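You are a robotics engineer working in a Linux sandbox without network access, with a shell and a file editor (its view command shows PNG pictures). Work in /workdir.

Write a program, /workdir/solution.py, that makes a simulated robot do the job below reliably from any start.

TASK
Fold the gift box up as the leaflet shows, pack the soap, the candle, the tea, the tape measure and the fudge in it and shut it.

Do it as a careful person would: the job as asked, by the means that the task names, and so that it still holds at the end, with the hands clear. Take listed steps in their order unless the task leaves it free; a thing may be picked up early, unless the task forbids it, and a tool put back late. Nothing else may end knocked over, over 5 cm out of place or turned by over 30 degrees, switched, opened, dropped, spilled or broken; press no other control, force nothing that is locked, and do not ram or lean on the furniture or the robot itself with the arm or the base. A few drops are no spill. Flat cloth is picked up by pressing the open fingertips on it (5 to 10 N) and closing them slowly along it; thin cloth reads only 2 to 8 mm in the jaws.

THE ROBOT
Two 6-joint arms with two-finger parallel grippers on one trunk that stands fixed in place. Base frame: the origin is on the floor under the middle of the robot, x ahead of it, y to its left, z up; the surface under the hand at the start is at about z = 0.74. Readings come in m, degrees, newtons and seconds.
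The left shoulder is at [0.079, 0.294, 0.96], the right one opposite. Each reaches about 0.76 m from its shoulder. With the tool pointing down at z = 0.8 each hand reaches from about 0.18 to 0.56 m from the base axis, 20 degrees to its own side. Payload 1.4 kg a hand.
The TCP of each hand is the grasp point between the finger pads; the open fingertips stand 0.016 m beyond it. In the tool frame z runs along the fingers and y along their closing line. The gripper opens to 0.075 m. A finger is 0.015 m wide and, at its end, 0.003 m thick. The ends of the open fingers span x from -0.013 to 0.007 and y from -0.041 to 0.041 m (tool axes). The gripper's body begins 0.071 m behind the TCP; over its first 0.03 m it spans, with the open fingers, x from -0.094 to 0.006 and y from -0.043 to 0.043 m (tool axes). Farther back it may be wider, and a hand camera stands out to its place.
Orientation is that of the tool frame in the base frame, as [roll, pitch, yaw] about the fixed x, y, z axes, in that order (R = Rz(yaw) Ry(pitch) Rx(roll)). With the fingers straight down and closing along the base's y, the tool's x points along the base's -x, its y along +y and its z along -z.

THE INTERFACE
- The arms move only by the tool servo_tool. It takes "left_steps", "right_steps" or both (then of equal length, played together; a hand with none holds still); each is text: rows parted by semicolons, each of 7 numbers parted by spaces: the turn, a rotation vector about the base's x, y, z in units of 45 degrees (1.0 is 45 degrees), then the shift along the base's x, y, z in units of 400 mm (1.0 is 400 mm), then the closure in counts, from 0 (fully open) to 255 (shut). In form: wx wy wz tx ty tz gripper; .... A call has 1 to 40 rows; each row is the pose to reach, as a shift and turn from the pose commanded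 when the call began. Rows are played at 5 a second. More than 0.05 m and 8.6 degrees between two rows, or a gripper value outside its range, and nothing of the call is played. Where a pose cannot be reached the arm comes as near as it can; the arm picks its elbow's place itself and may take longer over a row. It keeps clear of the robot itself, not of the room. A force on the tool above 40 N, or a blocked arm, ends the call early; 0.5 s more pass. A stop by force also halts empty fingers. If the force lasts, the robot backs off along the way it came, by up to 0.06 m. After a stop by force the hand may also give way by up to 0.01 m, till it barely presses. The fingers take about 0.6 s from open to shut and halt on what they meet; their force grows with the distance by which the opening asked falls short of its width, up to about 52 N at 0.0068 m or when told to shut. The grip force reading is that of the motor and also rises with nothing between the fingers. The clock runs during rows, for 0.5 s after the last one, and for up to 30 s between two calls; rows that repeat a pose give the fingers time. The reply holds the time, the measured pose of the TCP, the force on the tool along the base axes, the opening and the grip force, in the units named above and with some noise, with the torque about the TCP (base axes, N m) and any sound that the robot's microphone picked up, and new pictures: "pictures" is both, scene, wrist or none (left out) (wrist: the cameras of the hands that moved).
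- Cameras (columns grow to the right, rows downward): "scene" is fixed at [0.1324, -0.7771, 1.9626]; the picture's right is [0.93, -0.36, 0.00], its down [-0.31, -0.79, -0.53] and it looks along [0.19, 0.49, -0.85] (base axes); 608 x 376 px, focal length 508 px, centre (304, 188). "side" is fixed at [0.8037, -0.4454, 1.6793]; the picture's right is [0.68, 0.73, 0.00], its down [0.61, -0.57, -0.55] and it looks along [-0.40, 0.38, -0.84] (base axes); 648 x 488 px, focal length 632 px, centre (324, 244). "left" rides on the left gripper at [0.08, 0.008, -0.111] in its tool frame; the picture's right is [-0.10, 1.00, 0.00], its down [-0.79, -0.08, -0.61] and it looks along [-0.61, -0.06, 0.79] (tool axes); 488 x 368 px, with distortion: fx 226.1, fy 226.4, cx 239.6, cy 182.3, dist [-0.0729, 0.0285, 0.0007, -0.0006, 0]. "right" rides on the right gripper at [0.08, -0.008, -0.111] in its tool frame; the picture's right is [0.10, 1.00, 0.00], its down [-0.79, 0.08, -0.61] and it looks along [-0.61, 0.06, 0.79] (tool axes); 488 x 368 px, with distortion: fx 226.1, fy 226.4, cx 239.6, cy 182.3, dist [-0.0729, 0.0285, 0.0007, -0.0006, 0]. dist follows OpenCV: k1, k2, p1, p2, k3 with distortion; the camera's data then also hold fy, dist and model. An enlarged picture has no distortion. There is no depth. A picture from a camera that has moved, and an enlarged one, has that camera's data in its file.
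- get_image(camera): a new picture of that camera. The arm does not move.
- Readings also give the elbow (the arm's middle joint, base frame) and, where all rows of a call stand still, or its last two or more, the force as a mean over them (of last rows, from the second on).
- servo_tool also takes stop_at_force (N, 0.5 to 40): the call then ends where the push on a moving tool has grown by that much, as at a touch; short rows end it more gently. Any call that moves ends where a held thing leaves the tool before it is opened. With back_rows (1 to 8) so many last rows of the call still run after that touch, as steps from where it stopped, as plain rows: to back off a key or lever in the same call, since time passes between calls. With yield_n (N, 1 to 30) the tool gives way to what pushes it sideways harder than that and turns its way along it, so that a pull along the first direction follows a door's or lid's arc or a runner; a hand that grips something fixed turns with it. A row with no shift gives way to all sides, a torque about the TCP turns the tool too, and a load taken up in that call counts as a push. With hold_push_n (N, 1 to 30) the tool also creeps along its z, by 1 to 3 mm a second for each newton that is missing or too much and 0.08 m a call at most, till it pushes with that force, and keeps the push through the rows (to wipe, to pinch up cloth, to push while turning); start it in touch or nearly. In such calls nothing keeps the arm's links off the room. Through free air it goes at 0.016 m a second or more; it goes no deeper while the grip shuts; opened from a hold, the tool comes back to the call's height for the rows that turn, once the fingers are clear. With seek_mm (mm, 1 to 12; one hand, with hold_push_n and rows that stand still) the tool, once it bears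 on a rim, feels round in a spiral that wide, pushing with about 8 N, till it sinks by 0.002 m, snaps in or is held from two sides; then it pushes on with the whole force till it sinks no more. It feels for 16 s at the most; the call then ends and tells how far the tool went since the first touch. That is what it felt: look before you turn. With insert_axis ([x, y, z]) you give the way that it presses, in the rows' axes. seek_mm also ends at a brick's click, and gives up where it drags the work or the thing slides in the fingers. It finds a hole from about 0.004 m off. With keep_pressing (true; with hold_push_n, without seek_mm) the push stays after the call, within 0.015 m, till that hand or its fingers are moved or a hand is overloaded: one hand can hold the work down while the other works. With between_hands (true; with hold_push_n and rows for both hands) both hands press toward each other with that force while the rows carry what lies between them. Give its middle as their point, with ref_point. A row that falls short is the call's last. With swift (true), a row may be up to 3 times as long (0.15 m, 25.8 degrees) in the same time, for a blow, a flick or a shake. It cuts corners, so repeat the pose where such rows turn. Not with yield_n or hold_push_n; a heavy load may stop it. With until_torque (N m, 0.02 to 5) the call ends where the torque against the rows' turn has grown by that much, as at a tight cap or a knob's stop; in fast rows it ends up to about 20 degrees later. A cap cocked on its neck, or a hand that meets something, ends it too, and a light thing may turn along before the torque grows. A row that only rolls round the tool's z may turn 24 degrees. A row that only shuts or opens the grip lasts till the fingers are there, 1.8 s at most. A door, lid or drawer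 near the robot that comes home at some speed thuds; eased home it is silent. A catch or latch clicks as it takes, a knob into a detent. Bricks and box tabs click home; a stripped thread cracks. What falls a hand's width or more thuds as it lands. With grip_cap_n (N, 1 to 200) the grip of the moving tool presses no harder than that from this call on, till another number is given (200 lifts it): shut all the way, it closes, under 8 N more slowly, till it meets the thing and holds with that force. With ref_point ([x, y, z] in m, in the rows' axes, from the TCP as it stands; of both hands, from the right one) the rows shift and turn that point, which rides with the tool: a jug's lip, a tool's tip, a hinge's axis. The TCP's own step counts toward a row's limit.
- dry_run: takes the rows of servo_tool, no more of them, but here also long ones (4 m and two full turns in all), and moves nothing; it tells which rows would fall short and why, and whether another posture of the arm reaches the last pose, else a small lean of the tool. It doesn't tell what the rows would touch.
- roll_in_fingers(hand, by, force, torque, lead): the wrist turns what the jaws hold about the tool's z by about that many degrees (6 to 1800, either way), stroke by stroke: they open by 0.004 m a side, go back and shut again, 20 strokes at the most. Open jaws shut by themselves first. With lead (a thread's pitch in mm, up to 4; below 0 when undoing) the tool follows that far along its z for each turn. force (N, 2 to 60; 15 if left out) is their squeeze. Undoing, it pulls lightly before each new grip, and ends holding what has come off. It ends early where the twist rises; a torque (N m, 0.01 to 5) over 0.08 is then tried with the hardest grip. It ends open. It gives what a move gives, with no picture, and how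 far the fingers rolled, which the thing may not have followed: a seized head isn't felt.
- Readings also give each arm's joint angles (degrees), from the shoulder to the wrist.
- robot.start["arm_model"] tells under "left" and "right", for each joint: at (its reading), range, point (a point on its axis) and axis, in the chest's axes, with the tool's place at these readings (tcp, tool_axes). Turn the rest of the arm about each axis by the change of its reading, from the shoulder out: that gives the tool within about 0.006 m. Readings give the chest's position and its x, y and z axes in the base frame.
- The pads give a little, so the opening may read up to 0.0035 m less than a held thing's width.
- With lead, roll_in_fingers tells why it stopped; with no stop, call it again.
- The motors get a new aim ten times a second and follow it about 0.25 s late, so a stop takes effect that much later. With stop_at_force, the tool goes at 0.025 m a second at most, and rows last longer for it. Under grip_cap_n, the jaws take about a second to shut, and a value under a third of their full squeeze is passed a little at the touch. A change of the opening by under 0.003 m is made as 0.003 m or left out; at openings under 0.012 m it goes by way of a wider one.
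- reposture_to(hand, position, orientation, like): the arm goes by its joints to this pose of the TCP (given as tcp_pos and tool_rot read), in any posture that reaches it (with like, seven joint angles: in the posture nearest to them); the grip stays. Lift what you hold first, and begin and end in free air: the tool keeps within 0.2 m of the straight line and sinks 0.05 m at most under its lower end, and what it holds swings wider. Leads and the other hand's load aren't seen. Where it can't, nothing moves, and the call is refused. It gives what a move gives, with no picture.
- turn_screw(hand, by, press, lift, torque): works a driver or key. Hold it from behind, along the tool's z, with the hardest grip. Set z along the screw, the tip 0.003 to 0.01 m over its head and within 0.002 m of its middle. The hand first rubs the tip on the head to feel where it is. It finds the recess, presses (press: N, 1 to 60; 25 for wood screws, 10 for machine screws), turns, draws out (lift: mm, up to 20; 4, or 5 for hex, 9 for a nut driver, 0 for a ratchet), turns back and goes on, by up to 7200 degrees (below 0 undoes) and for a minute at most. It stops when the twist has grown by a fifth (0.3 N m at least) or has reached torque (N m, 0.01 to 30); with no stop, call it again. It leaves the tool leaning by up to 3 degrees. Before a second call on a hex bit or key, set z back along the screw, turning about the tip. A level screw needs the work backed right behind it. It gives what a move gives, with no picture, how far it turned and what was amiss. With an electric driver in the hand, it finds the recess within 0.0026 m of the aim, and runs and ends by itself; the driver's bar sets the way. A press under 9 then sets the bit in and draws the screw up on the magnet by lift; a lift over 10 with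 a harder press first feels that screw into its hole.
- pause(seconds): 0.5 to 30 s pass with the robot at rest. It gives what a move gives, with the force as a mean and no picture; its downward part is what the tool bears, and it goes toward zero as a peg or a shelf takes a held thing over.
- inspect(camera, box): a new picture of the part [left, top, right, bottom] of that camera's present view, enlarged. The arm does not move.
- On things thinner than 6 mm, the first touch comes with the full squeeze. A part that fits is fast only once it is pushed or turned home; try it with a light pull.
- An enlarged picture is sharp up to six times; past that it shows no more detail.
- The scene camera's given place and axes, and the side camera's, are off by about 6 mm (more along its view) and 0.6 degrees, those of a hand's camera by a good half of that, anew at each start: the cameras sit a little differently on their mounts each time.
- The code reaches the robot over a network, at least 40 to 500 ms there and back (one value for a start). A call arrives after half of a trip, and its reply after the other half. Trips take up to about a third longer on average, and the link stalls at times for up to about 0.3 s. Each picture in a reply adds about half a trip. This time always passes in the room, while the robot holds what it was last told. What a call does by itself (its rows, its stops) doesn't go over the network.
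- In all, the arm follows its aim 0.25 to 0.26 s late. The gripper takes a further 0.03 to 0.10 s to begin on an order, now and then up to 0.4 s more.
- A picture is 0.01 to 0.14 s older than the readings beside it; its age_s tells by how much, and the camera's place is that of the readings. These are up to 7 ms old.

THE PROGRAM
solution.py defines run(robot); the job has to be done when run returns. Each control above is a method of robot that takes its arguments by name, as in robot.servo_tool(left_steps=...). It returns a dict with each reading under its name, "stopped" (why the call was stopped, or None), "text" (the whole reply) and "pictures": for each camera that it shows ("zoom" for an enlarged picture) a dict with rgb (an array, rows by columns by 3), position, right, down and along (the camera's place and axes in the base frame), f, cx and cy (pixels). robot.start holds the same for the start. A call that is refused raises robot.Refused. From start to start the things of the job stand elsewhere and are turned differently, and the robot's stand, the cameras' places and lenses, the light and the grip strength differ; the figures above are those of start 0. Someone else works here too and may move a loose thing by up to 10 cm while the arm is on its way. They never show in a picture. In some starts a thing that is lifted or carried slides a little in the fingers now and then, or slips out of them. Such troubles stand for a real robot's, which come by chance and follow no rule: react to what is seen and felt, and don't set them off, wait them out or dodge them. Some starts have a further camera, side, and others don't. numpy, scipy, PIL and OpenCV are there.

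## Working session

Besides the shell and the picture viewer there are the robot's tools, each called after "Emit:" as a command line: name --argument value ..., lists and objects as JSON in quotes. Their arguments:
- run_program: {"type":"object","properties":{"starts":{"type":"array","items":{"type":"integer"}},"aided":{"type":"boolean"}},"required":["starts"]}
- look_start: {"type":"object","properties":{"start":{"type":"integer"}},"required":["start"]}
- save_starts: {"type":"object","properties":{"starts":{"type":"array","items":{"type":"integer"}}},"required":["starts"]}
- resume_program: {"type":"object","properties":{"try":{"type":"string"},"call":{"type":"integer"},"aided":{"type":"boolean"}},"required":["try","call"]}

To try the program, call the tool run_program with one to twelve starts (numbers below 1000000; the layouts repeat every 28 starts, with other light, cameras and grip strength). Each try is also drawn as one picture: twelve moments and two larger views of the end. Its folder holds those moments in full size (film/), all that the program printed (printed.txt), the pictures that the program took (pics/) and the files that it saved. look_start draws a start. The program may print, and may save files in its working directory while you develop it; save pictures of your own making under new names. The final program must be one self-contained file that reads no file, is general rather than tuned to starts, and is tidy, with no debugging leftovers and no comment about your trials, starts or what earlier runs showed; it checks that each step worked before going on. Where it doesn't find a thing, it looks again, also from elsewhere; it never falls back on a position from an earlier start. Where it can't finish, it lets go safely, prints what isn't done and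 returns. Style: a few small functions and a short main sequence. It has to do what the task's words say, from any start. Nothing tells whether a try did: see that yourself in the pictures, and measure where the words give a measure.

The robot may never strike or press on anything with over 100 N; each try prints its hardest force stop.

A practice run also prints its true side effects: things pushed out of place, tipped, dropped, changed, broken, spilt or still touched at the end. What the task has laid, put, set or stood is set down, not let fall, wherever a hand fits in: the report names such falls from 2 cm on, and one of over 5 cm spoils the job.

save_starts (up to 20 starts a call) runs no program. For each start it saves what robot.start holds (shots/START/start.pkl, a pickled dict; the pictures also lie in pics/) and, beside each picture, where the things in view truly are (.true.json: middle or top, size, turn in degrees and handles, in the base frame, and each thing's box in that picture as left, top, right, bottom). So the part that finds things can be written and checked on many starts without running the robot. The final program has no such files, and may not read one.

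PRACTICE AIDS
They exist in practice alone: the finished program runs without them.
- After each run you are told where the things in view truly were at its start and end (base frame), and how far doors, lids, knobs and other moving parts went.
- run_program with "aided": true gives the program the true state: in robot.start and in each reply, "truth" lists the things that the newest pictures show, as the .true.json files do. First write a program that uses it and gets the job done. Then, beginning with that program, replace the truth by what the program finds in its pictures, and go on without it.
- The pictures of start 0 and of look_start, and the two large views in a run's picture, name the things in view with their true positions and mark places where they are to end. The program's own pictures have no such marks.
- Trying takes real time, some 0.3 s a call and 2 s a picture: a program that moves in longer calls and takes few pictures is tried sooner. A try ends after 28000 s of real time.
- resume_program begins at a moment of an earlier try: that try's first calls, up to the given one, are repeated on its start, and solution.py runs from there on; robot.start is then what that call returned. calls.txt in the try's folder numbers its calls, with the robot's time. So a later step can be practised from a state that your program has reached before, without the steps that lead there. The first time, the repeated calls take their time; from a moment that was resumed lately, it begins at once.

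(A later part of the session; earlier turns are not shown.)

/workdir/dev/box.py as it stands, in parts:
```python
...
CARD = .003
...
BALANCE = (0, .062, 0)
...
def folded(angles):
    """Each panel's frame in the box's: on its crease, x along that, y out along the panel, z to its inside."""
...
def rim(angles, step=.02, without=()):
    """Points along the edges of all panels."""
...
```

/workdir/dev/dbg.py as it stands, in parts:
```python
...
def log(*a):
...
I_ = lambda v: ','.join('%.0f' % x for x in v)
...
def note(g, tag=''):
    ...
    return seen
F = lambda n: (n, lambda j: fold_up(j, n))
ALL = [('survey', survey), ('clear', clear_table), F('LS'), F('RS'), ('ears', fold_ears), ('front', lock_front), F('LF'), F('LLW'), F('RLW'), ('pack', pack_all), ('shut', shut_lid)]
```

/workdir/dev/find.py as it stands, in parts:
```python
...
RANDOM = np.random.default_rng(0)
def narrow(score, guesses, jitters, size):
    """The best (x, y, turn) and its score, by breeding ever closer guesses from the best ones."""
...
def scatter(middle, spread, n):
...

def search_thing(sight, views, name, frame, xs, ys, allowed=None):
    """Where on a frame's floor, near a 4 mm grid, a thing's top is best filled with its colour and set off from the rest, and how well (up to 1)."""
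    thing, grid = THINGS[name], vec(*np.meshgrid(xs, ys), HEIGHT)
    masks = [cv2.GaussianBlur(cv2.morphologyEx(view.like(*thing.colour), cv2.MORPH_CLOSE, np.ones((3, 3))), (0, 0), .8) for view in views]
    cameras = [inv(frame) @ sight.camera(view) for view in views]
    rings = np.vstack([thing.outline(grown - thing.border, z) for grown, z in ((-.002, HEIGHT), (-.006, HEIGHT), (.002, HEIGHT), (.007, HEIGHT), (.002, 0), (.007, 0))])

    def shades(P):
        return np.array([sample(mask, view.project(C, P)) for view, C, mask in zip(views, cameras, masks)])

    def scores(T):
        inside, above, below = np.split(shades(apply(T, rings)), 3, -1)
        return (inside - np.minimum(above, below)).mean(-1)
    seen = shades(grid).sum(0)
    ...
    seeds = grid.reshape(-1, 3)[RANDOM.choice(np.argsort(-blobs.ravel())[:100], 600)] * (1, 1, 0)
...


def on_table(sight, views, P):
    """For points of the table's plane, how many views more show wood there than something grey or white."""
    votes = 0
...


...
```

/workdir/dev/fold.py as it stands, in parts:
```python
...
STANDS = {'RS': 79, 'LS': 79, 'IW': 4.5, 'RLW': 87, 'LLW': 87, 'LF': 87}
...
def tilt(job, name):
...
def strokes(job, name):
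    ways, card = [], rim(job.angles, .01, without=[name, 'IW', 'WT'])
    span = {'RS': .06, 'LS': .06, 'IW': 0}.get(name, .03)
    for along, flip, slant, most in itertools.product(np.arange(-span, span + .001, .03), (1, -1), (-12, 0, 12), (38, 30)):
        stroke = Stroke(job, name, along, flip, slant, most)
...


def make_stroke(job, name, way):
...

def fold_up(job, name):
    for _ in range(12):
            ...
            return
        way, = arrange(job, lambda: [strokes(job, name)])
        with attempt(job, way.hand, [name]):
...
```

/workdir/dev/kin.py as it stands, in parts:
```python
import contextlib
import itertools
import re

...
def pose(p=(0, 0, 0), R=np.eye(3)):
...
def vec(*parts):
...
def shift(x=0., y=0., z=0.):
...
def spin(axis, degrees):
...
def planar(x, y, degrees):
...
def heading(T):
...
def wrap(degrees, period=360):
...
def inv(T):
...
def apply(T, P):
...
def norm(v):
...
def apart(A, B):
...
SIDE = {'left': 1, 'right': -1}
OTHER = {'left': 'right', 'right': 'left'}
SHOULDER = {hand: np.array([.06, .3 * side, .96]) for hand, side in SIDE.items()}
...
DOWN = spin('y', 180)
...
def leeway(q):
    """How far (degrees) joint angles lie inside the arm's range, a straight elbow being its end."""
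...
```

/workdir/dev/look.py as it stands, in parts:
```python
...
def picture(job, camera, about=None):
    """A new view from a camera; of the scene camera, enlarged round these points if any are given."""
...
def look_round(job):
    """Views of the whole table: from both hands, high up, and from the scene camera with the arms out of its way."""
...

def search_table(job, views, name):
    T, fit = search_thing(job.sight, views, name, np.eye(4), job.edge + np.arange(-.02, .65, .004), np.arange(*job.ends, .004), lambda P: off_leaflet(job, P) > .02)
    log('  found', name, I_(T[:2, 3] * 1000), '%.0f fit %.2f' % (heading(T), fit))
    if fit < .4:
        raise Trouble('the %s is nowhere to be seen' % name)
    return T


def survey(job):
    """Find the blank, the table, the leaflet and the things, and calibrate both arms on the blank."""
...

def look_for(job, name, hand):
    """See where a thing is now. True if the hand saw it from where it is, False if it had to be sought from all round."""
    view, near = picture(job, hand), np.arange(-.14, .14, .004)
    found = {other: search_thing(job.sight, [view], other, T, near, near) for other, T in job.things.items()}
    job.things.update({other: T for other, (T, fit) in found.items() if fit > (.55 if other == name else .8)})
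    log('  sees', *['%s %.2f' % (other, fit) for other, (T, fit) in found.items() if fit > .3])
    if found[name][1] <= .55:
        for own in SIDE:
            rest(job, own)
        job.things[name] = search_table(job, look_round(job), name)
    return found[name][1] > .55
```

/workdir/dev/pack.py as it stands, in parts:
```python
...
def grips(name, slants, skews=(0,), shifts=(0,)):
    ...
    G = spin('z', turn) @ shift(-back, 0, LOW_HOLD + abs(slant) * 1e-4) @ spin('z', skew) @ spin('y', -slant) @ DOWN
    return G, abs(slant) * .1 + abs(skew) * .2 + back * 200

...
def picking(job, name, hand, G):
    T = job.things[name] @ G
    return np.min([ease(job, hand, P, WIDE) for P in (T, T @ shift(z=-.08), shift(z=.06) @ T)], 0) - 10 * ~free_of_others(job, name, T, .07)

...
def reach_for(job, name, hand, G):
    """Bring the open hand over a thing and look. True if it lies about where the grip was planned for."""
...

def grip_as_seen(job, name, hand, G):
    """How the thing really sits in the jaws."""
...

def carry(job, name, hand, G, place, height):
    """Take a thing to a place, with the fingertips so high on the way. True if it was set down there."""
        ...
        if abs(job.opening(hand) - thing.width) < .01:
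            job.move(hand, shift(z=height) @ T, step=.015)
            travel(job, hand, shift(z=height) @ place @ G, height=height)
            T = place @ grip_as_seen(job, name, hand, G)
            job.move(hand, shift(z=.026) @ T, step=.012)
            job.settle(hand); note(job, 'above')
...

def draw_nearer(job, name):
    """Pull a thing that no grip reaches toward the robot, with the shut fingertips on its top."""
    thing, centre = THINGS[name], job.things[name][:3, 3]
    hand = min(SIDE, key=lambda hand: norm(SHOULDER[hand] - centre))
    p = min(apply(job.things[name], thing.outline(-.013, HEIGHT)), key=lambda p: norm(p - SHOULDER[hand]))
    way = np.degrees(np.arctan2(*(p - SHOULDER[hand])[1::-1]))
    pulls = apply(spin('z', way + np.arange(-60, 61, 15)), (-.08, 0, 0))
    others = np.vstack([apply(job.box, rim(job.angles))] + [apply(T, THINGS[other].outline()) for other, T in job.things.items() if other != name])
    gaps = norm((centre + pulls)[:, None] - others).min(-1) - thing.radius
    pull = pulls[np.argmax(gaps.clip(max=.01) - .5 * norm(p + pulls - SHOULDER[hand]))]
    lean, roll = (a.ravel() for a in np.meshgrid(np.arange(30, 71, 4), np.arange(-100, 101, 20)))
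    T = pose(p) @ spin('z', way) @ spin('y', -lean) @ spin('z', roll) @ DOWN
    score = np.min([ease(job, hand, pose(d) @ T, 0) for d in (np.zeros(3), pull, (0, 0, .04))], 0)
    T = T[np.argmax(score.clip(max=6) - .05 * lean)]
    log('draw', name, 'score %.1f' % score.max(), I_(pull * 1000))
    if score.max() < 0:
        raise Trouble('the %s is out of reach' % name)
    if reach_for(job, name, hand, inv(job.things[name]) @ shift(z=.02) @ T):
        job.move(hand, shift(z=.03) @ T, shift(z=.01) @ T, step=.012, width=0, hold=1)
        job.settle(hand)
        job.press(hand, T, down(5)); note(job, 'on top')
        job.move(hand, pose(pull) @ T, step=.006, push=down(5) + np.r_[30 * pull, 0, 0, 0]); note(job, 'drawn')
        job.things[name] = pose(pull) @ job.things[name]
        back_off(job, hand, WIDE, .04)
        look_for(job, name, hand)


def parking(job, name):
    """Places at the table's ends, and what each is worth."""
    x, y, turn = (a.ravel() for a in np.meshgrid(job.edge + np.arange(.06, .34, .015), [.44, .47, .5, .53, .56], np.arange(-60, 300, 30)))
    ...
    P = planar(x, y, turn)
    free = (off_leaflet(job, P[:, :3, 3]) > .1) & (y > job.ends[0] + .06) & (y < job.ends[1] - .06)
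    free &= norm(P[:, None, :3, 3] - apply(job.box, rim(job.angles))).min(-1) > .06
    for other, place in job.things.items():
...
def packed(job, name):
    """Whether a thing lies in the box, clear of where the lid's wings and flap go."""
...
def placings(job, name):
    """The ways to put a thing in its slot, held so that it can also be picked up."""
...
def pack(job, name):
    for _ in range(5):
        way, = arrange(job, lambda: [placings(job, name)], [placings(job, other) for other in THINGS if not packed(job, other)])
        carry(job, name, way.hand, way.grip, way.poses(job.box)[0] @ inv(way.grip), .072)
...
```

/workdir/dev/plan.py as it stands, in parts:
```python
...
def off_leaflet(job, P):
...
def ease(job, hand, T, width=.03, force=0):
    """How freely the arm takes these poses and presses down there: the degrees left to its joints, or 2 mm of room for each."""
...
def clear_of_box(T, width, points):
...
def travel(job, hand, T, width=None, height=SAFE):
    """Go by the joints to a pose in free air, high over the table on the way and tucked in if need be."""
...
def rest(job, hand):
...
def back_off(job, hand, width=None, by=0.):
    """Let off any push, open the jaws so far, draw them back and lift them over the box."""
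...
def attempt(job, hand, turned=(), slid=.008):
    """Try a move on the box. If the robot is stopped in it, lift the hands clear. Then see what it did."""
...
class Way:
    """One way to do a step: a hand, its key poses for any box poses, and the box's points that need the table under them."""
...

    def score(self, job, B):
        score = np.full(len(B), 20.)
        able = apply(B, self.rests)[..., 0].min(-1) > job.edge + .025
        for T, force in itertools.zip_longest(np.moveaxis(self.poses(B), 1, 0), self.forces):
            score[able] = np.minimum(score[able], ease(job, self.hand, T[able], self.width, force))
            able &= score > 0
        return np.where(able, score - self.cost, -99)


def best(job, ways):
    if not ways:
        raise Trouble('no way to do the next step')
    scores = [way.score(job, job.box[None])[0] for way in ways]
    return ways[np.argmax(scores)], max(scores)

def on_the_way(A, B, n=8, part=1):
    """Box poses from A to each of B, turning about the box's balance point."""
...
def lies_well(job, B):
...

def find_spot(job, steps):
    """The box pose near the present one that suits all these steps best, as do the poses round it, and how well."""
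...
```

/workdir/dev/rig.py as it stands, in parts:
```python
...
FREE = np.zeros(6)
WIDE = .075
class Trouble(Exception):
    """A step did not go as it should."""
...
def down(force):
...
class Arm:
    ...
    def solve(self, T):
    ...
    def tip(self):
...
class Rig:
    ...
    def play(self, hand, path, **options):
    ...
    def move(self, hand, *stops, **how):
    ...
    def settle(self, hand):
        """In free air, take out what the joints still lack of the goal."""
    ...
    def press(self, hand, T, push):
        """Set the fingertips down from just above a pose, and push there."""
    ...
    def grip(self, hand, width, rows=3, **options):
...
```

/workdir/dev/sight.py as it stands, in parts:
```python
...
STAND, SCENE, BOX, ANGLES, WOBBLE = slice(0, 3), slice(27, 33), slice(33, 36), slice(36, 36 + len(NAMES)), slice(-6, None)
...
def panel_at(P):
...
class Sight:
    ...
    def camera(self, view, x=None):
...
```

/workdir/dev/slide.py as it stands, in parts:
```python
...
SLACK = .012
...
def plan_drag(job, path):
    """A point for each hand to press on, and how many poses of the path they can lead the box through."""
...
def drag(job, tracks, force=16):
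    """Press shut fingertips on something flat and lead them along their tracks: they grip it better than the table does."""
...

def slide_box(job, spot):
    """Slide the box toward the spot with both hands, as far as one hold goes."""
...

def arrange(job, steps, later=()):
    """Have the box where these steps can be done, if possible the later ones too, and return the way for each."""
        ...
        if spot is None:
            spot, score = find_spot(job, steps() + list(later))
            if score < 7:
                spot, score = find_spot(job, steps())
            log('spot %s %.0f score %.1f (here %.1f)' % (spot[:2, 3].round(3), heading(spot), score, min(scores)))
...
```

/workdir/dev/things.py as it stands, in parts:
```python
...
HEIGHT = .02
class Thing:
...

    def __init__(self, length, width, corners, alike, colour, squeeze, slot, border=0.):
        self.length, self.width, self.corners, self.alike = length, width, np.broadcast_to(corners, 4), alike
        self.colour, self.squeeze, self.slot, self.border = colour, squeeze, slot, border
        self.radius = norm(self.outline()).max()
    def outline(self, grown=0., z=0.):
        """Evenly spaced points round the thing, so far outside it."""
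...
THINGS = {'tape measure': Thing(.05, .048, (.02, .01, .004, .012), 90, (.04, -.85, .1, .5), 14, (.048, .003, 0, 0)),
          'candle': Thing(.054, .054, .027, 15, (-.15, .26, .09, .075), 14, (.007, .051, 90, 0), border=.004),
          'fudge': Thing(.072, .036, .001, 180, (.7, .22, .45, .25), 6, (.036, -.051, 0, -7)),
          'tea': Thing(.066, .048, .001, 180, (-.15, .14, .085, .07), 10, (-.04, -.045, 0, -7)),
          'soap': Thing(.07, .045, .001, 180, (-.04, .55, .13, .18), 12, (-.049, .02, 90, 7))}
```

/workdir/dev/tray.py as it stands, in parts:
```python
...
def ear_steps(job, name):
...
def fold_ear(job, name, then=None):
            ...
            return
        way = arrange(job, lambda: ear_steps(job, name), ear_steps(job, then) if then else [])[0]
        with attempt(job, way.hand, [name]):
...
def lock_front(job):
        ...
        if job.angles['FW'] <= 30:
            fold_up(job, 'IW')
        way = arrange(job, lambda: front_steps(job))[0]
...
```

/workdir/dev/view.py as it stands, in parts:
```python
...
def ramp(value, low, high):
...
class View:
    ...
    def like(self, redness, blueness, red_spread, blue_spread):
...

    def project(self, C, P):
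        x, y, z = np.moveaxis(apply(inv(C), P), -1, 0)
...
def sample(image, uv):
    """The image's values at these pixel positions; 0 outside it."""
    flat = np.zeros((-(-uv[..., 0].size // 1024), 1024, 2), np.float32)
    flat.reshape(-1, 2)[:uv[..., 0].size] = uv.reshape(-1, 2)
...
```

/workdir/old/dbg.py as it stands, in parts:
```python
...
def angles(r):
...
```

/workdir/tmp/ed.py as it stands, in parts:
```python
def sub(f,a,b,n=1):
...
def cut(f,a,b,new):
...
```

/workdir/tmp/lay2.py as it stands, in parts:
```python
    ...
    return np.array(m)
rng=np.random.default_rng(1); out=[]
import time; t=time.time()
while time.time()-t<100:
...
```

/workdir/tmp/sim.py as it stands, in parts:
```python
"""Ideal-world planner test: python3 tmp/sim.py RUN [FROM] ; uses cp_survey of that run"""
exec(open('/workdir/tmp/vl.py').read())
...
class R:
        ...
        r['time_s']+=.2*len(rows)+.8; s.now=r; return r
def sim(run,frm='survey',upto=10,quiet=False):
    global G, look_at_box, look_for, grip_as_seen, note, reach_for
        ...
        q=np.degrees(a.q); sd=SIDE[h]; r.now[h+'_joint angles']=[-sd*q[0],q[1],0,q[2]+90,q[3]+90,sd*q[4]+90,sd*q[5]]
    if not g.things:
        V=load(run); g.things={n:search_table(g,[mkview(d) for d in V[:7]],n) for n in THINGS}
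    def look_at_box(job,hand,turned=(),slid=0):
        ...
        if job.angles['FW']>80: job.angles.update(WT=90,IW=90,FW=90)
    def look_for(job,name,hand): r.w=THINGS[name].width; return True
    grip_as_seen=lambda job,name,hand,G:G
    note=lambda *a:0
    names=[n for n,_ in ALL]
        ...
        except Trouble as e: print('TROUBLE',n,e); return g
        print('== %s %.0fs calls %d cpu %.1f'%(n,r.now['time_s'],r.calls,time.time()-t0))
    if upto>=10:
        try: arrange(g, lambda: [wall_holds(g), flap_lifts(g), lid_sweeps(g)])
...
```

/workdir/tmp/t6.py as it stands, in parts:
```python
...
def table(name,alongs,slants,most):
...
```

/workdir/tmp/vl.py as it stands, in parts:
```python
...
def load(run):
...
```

View /workdir/tmp/m.png

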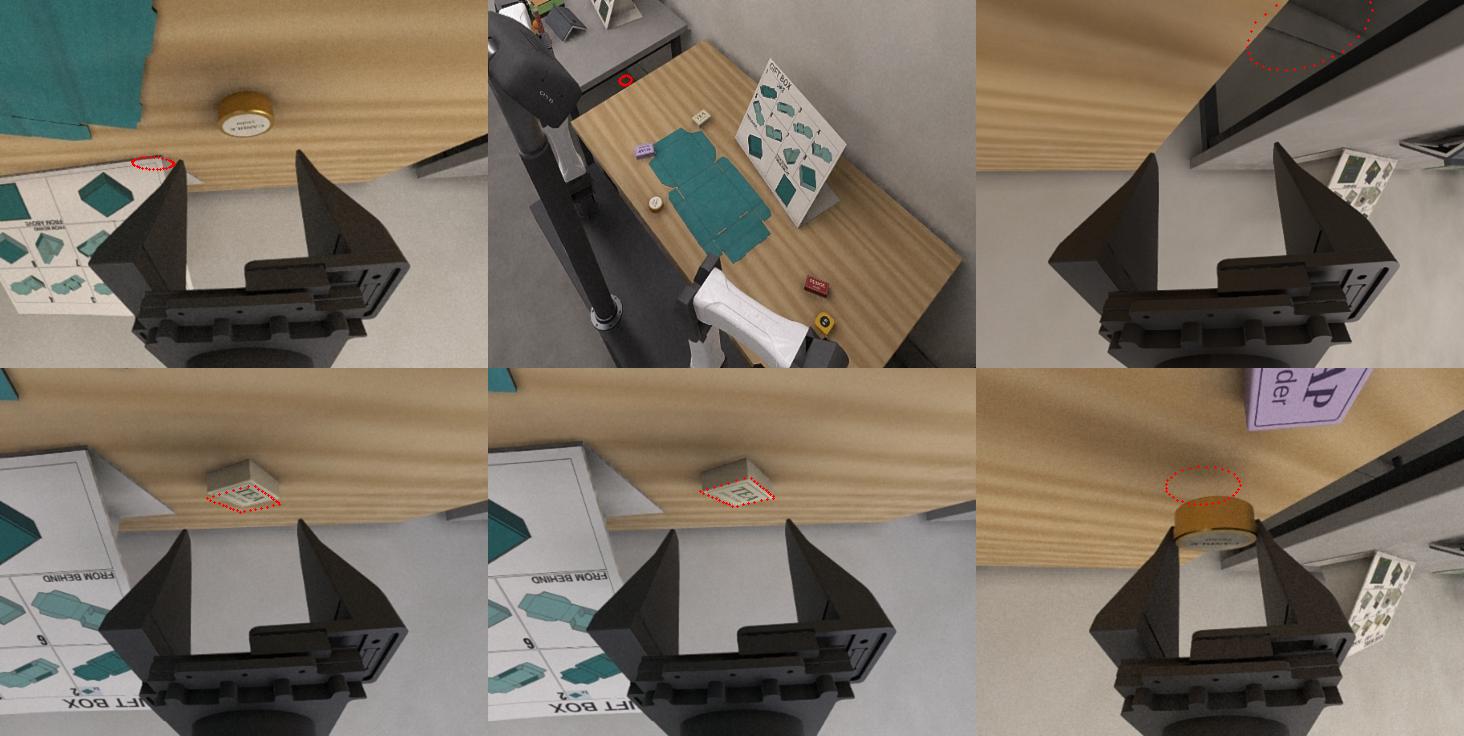

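```bash
cd /workdir; for s in 4 5 25; do echo == $s; grep -A7 "^draw" runs/068_start$s/out.txt | grep -v "sees\|^park\|picked\|held\|above\|--" | cut -c1-110 | head -14; done; grep "^time" runs/068*/out.txt | cut -c10-; grep -h "TROUBLE" runs/068*/out.txt | cut -c1-100
```

```text
== 4
draw soap score 36.7 -79,-9,0
[102 237s] soap moved -4,-2,0 err -4,-3,-0 z 750
[106 246s] on top  | l -347,-142,25 d -5,1,5 F 1,-1,5 w 0.0 f 43
[107 250s] drawn  | l -271,-176,26 d -3,-1,6 F -4,1,4 w 0.0 f 43
[109 253s] soap moved 0,-14,-12 err -3,-3,-1 z 750
== 5
draw tea score 20.6 -75,27,0
[106 220s] tea moved -1,5,1 err 3,-3,-0 z 750
[110 228s] on top  | l 137,397,24 d 5,-1,4 F -4,-1,5 w 0.0 f 45
[111 232s] drawn  | l 41,395,5 d -10,-7,-15 F 4,0,1 w 0.0 f 45
[113 235s] tea moved -20,-17,1
draw tea score 29.5 -75,27,0
[115 244s] tea moved 0,-3,-1
[118 251s] on top  | l 70,391,22 d 3,3,2 F 1,-1,8 w 0.0 f 37
[119 254s] drawn  | l -24,387,5 d -11,-4,-15 F 4,1,1 w 0.0 f 37
  found tea 701,273 72 fit 0.37
TROUBLE the tea is nowhere to be seen
== 25
draw fudge score 35.3 -80,-5,0
[102 225s] fudge moved -0,-0,-1 err -1,6,-1 z 750
[106 233s] on top  | r -80,419,24 d -6,4,4 F 1,0,7 w 0.0 f 38
[107 237s] drawn  | r -4,401,25 d -7,2,5 F -4,1,5 w 0.0 f 38
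[109 240s] fudge moved -19,-17,4 err -0,4,-1 z 750
start10/out.txt:time 92.7 edge 0.352 -684,692 box 535,75 153
start2/out.txt:time 76.9 edge 0.344 -628,744 box 545,111 154
start25/out.txt:time 83.0 edge 0.340 -736,640 box 496,-47 -164
start4/out.txt:time 84.2 edge 0.260 -596,784 box 451,74 -150
start5/out.txt:time 75.8 edge 0.300 -744,636 box 521,-102 -17
start6/out.txt:time 79.1 edge 0.290 -580,816 box 463,121 156
start7/out.txt:time 75.3 edge 0.216 -592,780 box 452,94 -5
start9/out.txt:time 79.0 edge 0.256 -632,748 box 445,97 -161
TROUBLE stopped in row 5 (right hand): the force on the tool passed its limit at 40 N (the readings 
TROUBLE the tea is nowhere to be seen
TROUBLE the things cannot be cleared away
TROUBLE the things cannot be cleared away
```

```bash
cd /workdir; python3 - <<'E'
exec(open('tmp/ed.py').read())
sub('view.py',"np.zeros((-(-uv[..., 0].size // 1024), 1024, 2), np.float32)","np.zeros((1 + uv[..., 0].size // 1024, 1024, 2), np.float32)")
sub('view.py','''    def project(self''','''    def showing(self, thing):
        """How much each pixel has the colour of a thing's top."""
        wood = self.green[self.like(0, 0, .1, .13) > .5]
        bright = ramp(self.green / np.median(wood), thing.bright - .25, thing.bright) if len(wood) else 1
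        return cv2.GaussianBlur(cv2.morphologyEx(self.like(*thing.colour) * bright, cv2.MORPH_CLOSE, np.ones((3, 3))), (0, 0), .8)

    def project(self''')
sub('things.py','slot, border=0.):','slot, border=0., bright=0.):')
sub('things.py','self.border = colour, squeeze, slot, border','self.border, self.bright = colour, squeeze, slot, border, bright')
sub('things.py','border=.004)','border=.004, bright=.95)')
sub('things.py','(-.04, -.045, 0, -7))','(-.04, -.045, 0, -7), bright=.85)')
sub('things.py','(-.049, .02, 90, 7))','(-.049, .02, 90, 7), bright=.6)')
cut('find.py','def search_thing','def on_table','''def search_thing(job, views, name, xs, ys):
    """Where on the table, near a 4 mm grid, a thing's top is best filled with its colour and set off from the rest, and how well (up to 1)."""
    thing, grid = THINGS[name], vec(*np.meshgrid(xs, ys), 0)
    shots = [(view, job.sight.camera(view), view.showing(thing)) for view in views]
    rings = np.vstack([thing.outline(grown - thing.border, z) for grown, z in ((-.002, HEIGHT), (-.006, HEIGHT), (.002, HEIGHT), (.007, HEIGHT), (.002, 0), (.007, 0))])

    def shades(P):
        return np.array([sample(mask, view.project(C, P)) for view, C, mask in shots])

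    def possible(P):
        return (P[..., 0] > job.edge - .01) & (P[..., 1] > job.ends[0]) & (P[..., 1] < job.ends[1]) & (off_leaflet(job, P) > .025)

    def scores(T):
        inside, above, below = np.split(shades(apply(T, rings) + (0, 0, 1) * floor_under(job, T)[..., None, None]), 3, -1)
        return (inside - np.minimum(above, below)).mean(-1).clip(0) * possible(T[..., :3, 3])
    seen = shades(grid + (0, 0, HEIGHT)).sum(0)
    blobs = cv2.blur(seen, (9, 9)) - 1.3 * cv2.blur(seen, (23, 23)) - 99 * ~possible(grid)
    seeds = grid.reshape(-1, 3)[RANDOM.choice(np.argsort(-blobs.ravel())[:100], 600)]
    place, _ = narrow(lambda T: (scores(T) ** 2).sum(0), scatter(seeds, (.005, .005, 180), 600), (.004, .0015, .0005), thing.radius)
    return planar(*place), scores(planar(*place)).max()


def floor_under(job, T):
    """The height of what a thing lies on: the card or the table."""
    return CARD * (panel_at((inv(job.box) @ T)[..., :3, 3]) == 0)


''')
cut('look.py','def search_table','def survey','''def search_table(job, views, name):
    T, fit = search_thing(job, views, name, job.edge + np.arange(-.02, .65, .004), np.arange(*job.ends, .004))
    log('  found', name, I_(T[:2, 3] * 1000), '%.0f fit %.2f' % (heading(T), fit))
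    if fit < .4:
        raise Trouble('the %s is nowhere to be seen' % name)
    return T


''')
cut('look.py','def look_for',None,'''def look_for(job, name, hand):
    """See where a thing is now. True if the hand could stay where it is, False if the thing had to be sought from all round."""
    before, near = job.things[name], np.arange(-.14, .14, .004)
    views = [picture(job, hand)]
    if job.arms[hand].goal[2, 2] > -.9:
        views.append(picture(job, 'scene', apply(before, THINGS[name].outline(.11))))
    T, fit = search_thing(job, views, name, before[0, 3] + near, before[1, 3] + near)
    log('  sees %.2f' % fit)
    if fit < .55:
        for own in SIDE:
            rest(job, own)
        T = search_table(job, look_round(job), name)
    job.things[name] = planar(*T[:2, 3], heading(before) + wrap(heading(T) - heading(before), THINGS[name].alike) * (THINGS[name].alike > 15))
    return fit >= .55
''')
cut('pack.py','def grip_as_seen','def carry','')
sub('pack.py','''            job.move(hand, shift(z=height) @ T, step=.015)
''','''            x, _, z = (inv(T) @ arm.tip())[:3, 3]
            job.move(hand, shift(z=height) @ T, step=.015)
''')
sub('pack.py','''            travel(job, hand, shift(z=height) @ place @ G, height=height)
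            T = place @ grip_as_seen(job, name, hand, G)
''','''            T = place @ G @ shift(x, 0, z)
            travel(job, hand, shift(z=height) @ T, height=height)
''')
sub('pack.py',"    T = job.things[name] @ G\n    with","    T = shift(z=floor_under(job, job.things[name])) @ job.things[name] @ G\n    with")
cut('pack.py','def draw_nearer','def parking','''def draw_nearer(job, name):
    """Pull a thing that no grip reaches toward the robot, with the shut fingertips on the far part of its top, lest it tip."""
    thing, centre = THINGS[name], job.things[name][:3, 3]
    hand = min(SIDE, key=lambda hand: norm(SHOULDER[hand] - centre))
    way = np.degrees(np.arctan2(*(centre - SHOULDER[hand])[1::-1]))
    pulls = apply(spin('z', way + np.arange(-45, 46, 15)), (-.08, 0, 0))
    others = np.vstack([apply(job.box, rim(job.angles))] + [apply(T, THINGS[other].outline()) for other, T in job.things.items() if other != name])
    gaps = norm((centre + pulls)[:, None] - others).min(-1) - thing.radius
    pull = pulls[np.argmax(gaps.clip(max=.01) - .5 * norm(centre + pulls - SHOULDER[hand]))]
    beyond, lean, roll = (a.ravel() for a in np.meshgrid(np.linspace(0, thing.width / 2 - .008, 3), np.arange(30, 67, 4), np.arange(-100, 101, 20)))
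    T = pose(centre + (0, 0, HEIGHT) - np.outer(beyond, pull / norm(pull))) @ spin('z', way) @ spin('y', -lean) @ spin('z', roll) @ DOWN
    score = np.min([ease(job, hand, pose(d) @ T, 0) for d in (np.zeros(3), pull, (0, 0, .04))], 0)
    k = np.argmax(score.clip(max=5) - .05 * lean + 100 * beyond); T = T[k]
    log('draw', name, 'score %.1f' % score[k], I_(pull * 1000), beyond[k], lean[k], roll[k])
    if score.max() < 0:
        raise Trouble('the %s is out of reach' % name)
    if reach_for(job, name, hand, inv(job.things[name]) @ shift(z=.02) @ T):
        T = pose(job.things[name][:3, 3] - centre) @ T
        job.move(hand, shift(z=.03) @ T, shift(z=.01) @ T, step=.012, width=0, hold=1)
        job.settle(hand)
        job.press(hand, T, down(4)); note(job, 'on top')
        job.move(hand, pose(pull) @ T, step=.006, push=down(4) + np.r_[25 * pull, 0, 0, 0]); note(job, 'drawn')
        job.things[name] = pose(pull) @ job.things[name]
        job.move(hand, shift(z=.04) @ job.arms[hand].goal, shift(z=.04) @ job.arms[hand].goal @ shift(z=-.04), step=.012)
        job.grip(hand, WIDE, 1)
        look_for(job, name, hand)


''')
sub('pack.py',"(y < job.ends[1] - .06)\n","(y < job.ends[1] - .06) & (np.hypot(x - .06, abs(y) - .3) < .53)\n")
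# planner
cut('plan.py','    def score(self, job, B)','def best','''    def score(self, job, B):
        able = np.flatnonzero(apply(B, self.rests)[..., 0].min(-1) > job.edge + .025)
        T = self.poses(B[able])
        for k in range(T.shape[1]):
            reached = leeway(job.arms[self.hand].solve(T[:, k])) > 0
            able, T = able[reached], T[reached]
        score = np.full(len(B), -99.)
        if len(able):
            eases = [ease(job, self.hand, P, self.width, force) for P, force in itertools.zip_longest(np.moveaxis(T, 1, 0), self.forces)]
            score[able] = np.where(np.min(eases, 0) > 0, np.min(eases, 0).clip(max=20) - self.cost, -99)
        return score


''')
cut('plan.py','def find_spot',None,'''def in_both_hands_reach(job, B):
    base, lid = apply(B, (0, 0, 0)), apply(B, (0, .227, 0))
    return (norm((base - SHOULDER[job.front])[..., :2]) < .61) & (norm((lid - SHOULDER[OTHER[job.front]])[..., :2]) < .63) & (lid[..., 0] > job.edge + .01)


def find_spot(job, steps):
    """The box pose near the present one that suits all these steps best, as do the poses round it, and how well."""
    x, y, turn = np.meshgrid(job.edge + np.arange(.04, .33, .018), np.arange(-.3, .31, .025), job.square + np.arange(-80, 81, 8))
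    B = planar(x.ravel(), y.ravel(), turn.ravel()) @ shift(y=-BALANCE[1])
    score = np.where(in_both_hands_reach(job, B), 12., -99)
    score[score > 0] -= 99 * ~lies_well(job, B[score > 0])
    for ways in steps:
        top = np.full(len(B), -99.)
        for way in sorted(ways, key=lambda way: way.cost):
            left = (score > 0) & (top < np.minimum(score, 20 - way.cost))
            top[left] = np.maximum(top[left], way.score(job, B[left]))
        score = np.minimum(score, top)
    around = minimum_filter(score.clip(-3).reshape(x.shape), footprint=generate_binary_structure(3, 1)).ravel()
    score = np.where(score > 0, (score + around) / 2, -99)
    far = norm(apply(B, BALANCE) - apply(job.box, BALANCE)) + abs(wrap(heading(B) - heading(job.box))) * .003
    top = np.argsort(20 * far - score)[:200]
    k = top[np.argmax((score - 20 * far)[top] - 50 * ~lies_well(job, on_the_way(job.box, B[top])[:, 3:]).all(-1))]
    return B[k], score[k]
''')
sub('slide.py','def arrange(job, steps, later=()):','def arrange(job, steps, later=list):')
sub('slide.py','steps() + list(later))','steps() + later())')
sub('slide.py','''            if score < 7:
                spot, score = find_spot(job, steps())''','''            if score < 4:
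                spot, score = max((spot, score + 3), find_spot(job, steps()), key=lambda found: found[1])''')
sub('tray.py','ear_steps(job, then) if then else [])[0]','lambda: ear_steps(job, then) if then else [])[0]')
sub('pack.py','[placings(job, other) for other in THINGS if not packed(job, other)])','lambda: [placings(job, other) for other in THINGS if not packed(job, other)])')
sub('fold.py',"np.arange(-span, span + .001, .03), (1, -1), (-12, 0, 12), (38, 30)","{-span, 0, span}, (1, -1), (-24, -12, 0, 12, 24), (38, 30)")
sub('fold.py',"span = {'RS': .06, 'LS': .06, 'IW': 0}","span = {'RS': .045, 'LS': .045, 'IW': 0}")
sub('fold.py',"abs(slant) * .1 +","(slant / 12) ** 2 +")
sub('fold.py',"arrange(job, lambda: [strokes(job, name)])","arrange(job, lambda: [strokes(job, name)], lambda: [strokes(imagined(job, **{name: 45}), name)] * (name != 'IW'))")
sub('plan.py','def best(job, ways)','''def imagined(job, **angles):
    """The job as it will be when these creases are folded."""
    job = copy.copy(job)
    job.angles = {**job.angles, **angles}
    return job


def best(job, ways)''')
sub('kin.py','import contextlib\n','import contextlib\nimport copy\n')
s=open('tmp/sim.py').read()
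s=s.replace("        r.w=.06\n","""        r.w=.06
        k=1 if slid>.01 else .35
        job.box=job.box@shift(y=.06)@planar(*(rng.normal(size=3)*(.007*k,.007*k,3*k*k)))@shift(y=-.06)
""").replace("def sim(run,frm='survey',upto=10,quiet=False):","rng=np.random.default_rng(1)\ndef sim(run,frm='survey',upto=10,quiet=False):")
s=s.replace("    if not g.things:","    if 1:").replace("    grip_as_seen=lambda job,name,hand,G:G\n","")
s=s.replace("V=load(run); g.things=","V=load(run); g.sight.x[WOBBLE]=0; g.things=")
s=s.replace("        print('== %s %.0fs calls %d cpu %.1f'%(n,r.now['time_s'],r.calls,time.time()-t0))","        print('== %s %.0fs cpu %.0f'%(n,r.now['time_s'],time.time()-t0))")
open('tmp/sim.py','w').write(s)
E
cat > tmp/simall.sh <<'E'
#!/bin/bash
printf '%s\n' "$@" | OMP_NUM_THREADS=1 OPENBLAS_NUM_THREADS=1 xargs -P 2 -I{} sh -c 'python3 tmp/sim.py {} > /tmp/sim_{}.txt 2>&1'
for r in "$@"; do echo "$r $(grep -o 'edge [0-9.]*' runs/$r/out.txt | head -1): drags $(grep -c '^drag' /tmp/sim_$r.txt) draws $(grep -c '^draw' /tmp/sim_$r.txt) leeway $(grep -c '!!' /tmp/sim_$r.txt) cpu $(grep '^==' /tmp/sim_$r.txt | awk '{s+=$5} END {print s}') $(grep '^==' /tmp/sim_$r.txt | tail -1) $(grep 'TROUBLE\|Error' /tmp/sim_$r.txt | head -1)"; done
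E
chmod +x tmp/simall.sh; time tmp/simall.sh 068_start{2,4,5,6,7,25,9,10} 067_start{8,12}; grep -h found /tmp/sim_068_start7.txt
```

```text
068_start2 edge 0.344: drags 6 draws 1 leeway 0 cpu 16 == LLW 1000s cpu 1 TROUBLE RLW no hold to slide the box by
068_start4 edge 0.260: drags 5 draws 1 leeway 0 cpu 20 == pack 1287s cpu 1 
068_start5 edge 0.300: drags 0 draws 1 leeway 0 cpu   TROUBLE clear the tea is out of reach
068_start6 edge 0.290: drags 9 draws 0 leeway 0 cpu 23 == pack 1334s cpu 1 TROUBLE lid no hold to slide the box by
068_start7 edge 0.216: drags 7 draws 0 leeway 0 cpu 23 == RLW 1122s cpu 1 TROUBLE pack no hold to slide the box by
068_start25 edge 0.340: drags 10 draws 1 leeway 0 cpu 23 == pack 1384s cpu 1 TROUBLE lid no hold to slide the box by
068_start9 edge 0.256: drags 7 draws 0 leeway 0 cpu 22 == pack 1249s cpu 1 TROUBLE lid no hold to slide the box by
068_start10 edge 0.352: drags 4 draws 0 leeway 0 cpu 13 == LLW 933s cpu 1 TROUBLE RLW no hold to slide the box by
067_start8 edge 0.24200000000000013: drags 6 draws 0 leeway 0 cpu 31 == pack 1222s cpu 1 
067_start12 edge 0.2060000000000001: drags 1 draws 1 leeway 0 cpu 13 == pack 1119s cpu 1 
  found tape measure 435,-408 -91 fit 0.88
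  found candle 281,241 -80 fit 0.66
  found fudge 494,-325 -63 fit 0.89
  found tea 632,408 -180 fit 0.85
  found soap 372,444 153 fit 0.94
real	1m45.363s
user	3m6.760s
sys	0m14.430s
```

```bash
cd /workdir; python3 - <<'E'
exec(open('tmp/ed.py').read())
cut('slide.py','def slide_box','def arrange','''def wall_grips(job):
    """The ways to hold the box by a wall that stands."""
    ways, frames = [], folded(job.angles)
    for name in ('RS', 'LS', 'FW'):
        if job.angles[name] > 70 and (name != 'FW' or tilt(job, 'IW') > 170):
            card = rim(job.angles, .01, without=[name, 'WT', 'IW'])
            for along, yaw, slant in itertools.product((-.05, 0, .05), (0, 180), (-15, 0, 15, 30)):
                T = frames[name] @ shift(along, .029, .0035 * (name == 'FW')) @ spin('x', 90) @ spin('z', yaw) @ spin('y', slant)
                if clear_of_box(T, .04, card) > .005:
                    ways += [Way(hand, np.array([T, shift(z=.05) @ T]), .04, abs(slant) * .05) for hand in SIDE]
    return ways


def lead_by_wall(job, way, spot):
    hand = way.hand
    T = way.poses(on_the_way(job.box, spot, 3 + int((apart(job.box, spot) / (.015, .05)).max())))
    rest(job, OTHER[hand])
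    travel(job, hand, T[0, 1], way.width, height=.075)
    job.move(hand, T[0, 0], step=.015)
    job.play(hand, [(T[0, 0], 0, FREE)] * 5 + [(P, 0, FREE) for P in T[:, 0]] + [(T[-1, 0], 0, FREE)] * 2, grip_cap_n=200); note(job, 'led')
    job.box = spot
    back_off(job, hand, .03)


def slide_box(job, spot):
    """Slide the box toward the spot as far as one hold goes: by a wall if one stands, else pressed down by both hands."""
    path = on_the_way(job.box, spot, 10)
    scores = {way: np.minimum.accumulate(way.score(job, path)) for way in wall_grips(job)}
    way = max(scores, key=lambda way: (scores[way] > 1).sum() + .1 * scores[way].clip(0, 9).mean(), default=None)
    if way and (n := (scores[way] > 1).sum()) > 2:
        log('lead %d/11 by' % n, way.hand, I_(way.poses(np.eye(4))[0, :3, 3] * 1000))
        with attempt(job, way.hand, slid=.012):
            lead_by_wall(job, way, path[n - 1])
        return
    points, n = plan_drag(job, path)
    log('drag %d/11 by' % n, *[I_(p[:2] * 1000) for p in points.values()])
    if n < 2:
        raise Trouble('no hold to slide the box by')
    for hand in SIDE:
        rest(job, hand)
    far = max(norm(apply(path[n - 1], p) - apply(path[0], p)) for p in points.values())
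    path, job.box = on_the_way(job.box, path[n - 1], 3 + int(far / .008), 1 + SLACK / (far + .003)), path[n - 1]
    with attempt(job, 'left', slid=.02):
        drag(job, {hand: apply(path, p) for hand, p in points.items()})


''')
sub('plan.py',"    score = np.where(in_both_hands_reach(job, B), 12., -99)\n","    grips = wall_grips(job)\n    score = np.where(True if grips else in_both_hands_reach(job, B), np.full(len(B), 12.), -99)\n")
sub('plan.py',"    for ways in steps:\n        top","    for ways in steps + [grips] * bool(grips):\n        top")
sub('pack.py',"np.linspace(0, thing.width / 2 - .008, 3), np.arange(30, 67, 4)","np.linspace(-.004, thing.width / 2 - .008, 4), np.arange(30, 71, 4)")
cut('fold.py','def fold_up',None,'''def fold_panel(job, name):
    for _ in range(14):
        if tilt(job, name) > STANDS[name]:
            return
        way, = arrange(job, lambda: [strokes(job, name)], lambda: [strokes(imagined(job, **{name: 45}), name)] * (name != 'IW'))
        with attempt(job, way.hand, [name]):
            make_stroke(job, name, way)
    raise Trouble('the %s does not stay up' % name)


def fold_up(job, *names):
    """Fold these panels up, the handiest first."""
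    names = list(names)
    while names:
        names.sort(key=lambda name: best(job, strokes(job, name))[1])
        fold_panel(job, names.pop())
''')
sub('tray.py',"fold_up(job, 'IW')","fold_panel(job, 'IW')")
cut('dbg.py',"F = lambda n",None,'''ALL = [('survey', survey), ('clear', clear_table), ('sides', lambda j: fold_up(j, 'LS', 'RS')), ('ears', fold_ears), ('front', lock_front), ('wings', lambda j: fold_up(j, 'LF', 'LLW', 'RLW')), ('pack', pack_all), ('shut', shut_lid)]
''')
s=open('tmp/sim.py').read()
s=s.replace("upto=10","upto=7").replace("upto>=10","upto>=7")
open('tmp/sim.py','w').write(s)
s=open('tmp/simall.sh').read().replace("draws $","leads $(grep -c '^lead' /tmp/sim_$r.txt) draws $"); open('tmp/simall.sh','w').write(s)
E
time tmp/simall.sh 068_start{2,4,5,6,7,25,9,10} 067_start{8,12}; grep -h draw /tmp/sim_068_start{5,2,4}.txt
```

```text
068_start2 edge 0.344: drags 2 leads 7 draws 1 leeway 0 cpu 32 == pack 1262s cpu 2 
068_start4 edge 0.260: drags 0 leads 5 draws 1 leeway 0 cpu 32 == pack 1253s cpu 2 
068_start5 edge 0.300: drags 0 leads 0 draws 1 leeway 0 cpu   TROUBLE clear the tea is out of reach
068_start6 edge 0.290: drags 1 leads 8 draws 0 leeway 0 cpu 36 == pack 1319s cpu 2 
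068_start7 edge 0.216: drags 1 leads 6 draws 0 leeway 0 cpu 32 == pack 1243s cpu 2 
068_start25 edge 0.340: drags 1 leads 6 draws 1 leeway 0 cpu 36 == pack 1258s cpu 2 
068_start9 edge 0.256: drags 0 leads 7 draws 0 leeway 0 cpu 33 == pack 1191s cpu 2 
068_start10 edge 0.352: drags 1 leads 6 draws 0 leeway 0 cpu 26 == pack 1200s cpu 2 
067_start8 edge 0.24200000000000013: drags 0 leads 6 draws 0 leeway 0 cpu 44 == pack 1159s cpu 1 
067_start12 edge 0.2060000000000001: drags 0 leads 1 draws 1 leeway 0 cpu 19 == pack 1119s cpu 1 
draw tea score -3.5 -76,25,0 0.016 30 100
draw fudge score 5.9 -80,2,0 0.009999999999999998 38 -80
draw soap score 11.5 -79,-11,0 0.014499999999999999 30 -100
real	2m44.457s
user	5m7.111s
sys	0m13.177s
```

```bash
cd /workdir && ls && cat parts.txt && wc -l dev/*.py && cat tmp/e.py && cat mk.py
```

```text
dev
mk.py
mont.py
old
parts.txt
pics
runs
shots
show.sh
solution.py
start0
tmp
dev/kin.py dev/rig.py dev/box.py dev/things.py dev/view.py dev/sight.py dev/find.py dev/plan.py dev/look.py dev/slide.py dev/fold.py dev/tray.py dev/pack.py dev/lid.py dev/job.py dev/dbg.py tmp/e.py
    19 dev/aid.py
    50 dev/box.py
   131 dev/dbg.py
    34 dev/fake.py
    83 dev/find.py
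   137 dev/fold.py
    10 dev/job.py
   149 dev/kin.py
    95 dev/lid.py
   140 dev/look.py
    77 dev/model0.py
   171 dev/pack.py
   214 dev/plan.py
   166 dev/rig.py
    54 dev/rig0.py
   206 dev/sight.py
   120 dev/slide.py
    29 dev/things.py
   207 dev/tray.py
    63 dev/view.py
  2155 total


def run(robot):
    stages(robot, ALL[:2])
import sys, glob, base64, pickle
parts = open('/workdir/parts.txt').read().split()
src = ''.join(open('/workdir/' + p).read() for p in parts)
res = None
if len(sys.argv) > 2:
    f = glob.glob('/workdir/runs/%s*/cp_%s.pkl' % (sys.argv[1], sys.argv[2]))[0]
    b = open(f, 'rb').read(); res = (sys.argv[-1], base64.b64encode(b).decode())
    print('resume', f.split('/')[3], 'call', pickle.loads(b)[0])
open('/workdir/solution.py', 'w').write(src + '\nRESUME = %r\n' % (res,))
```

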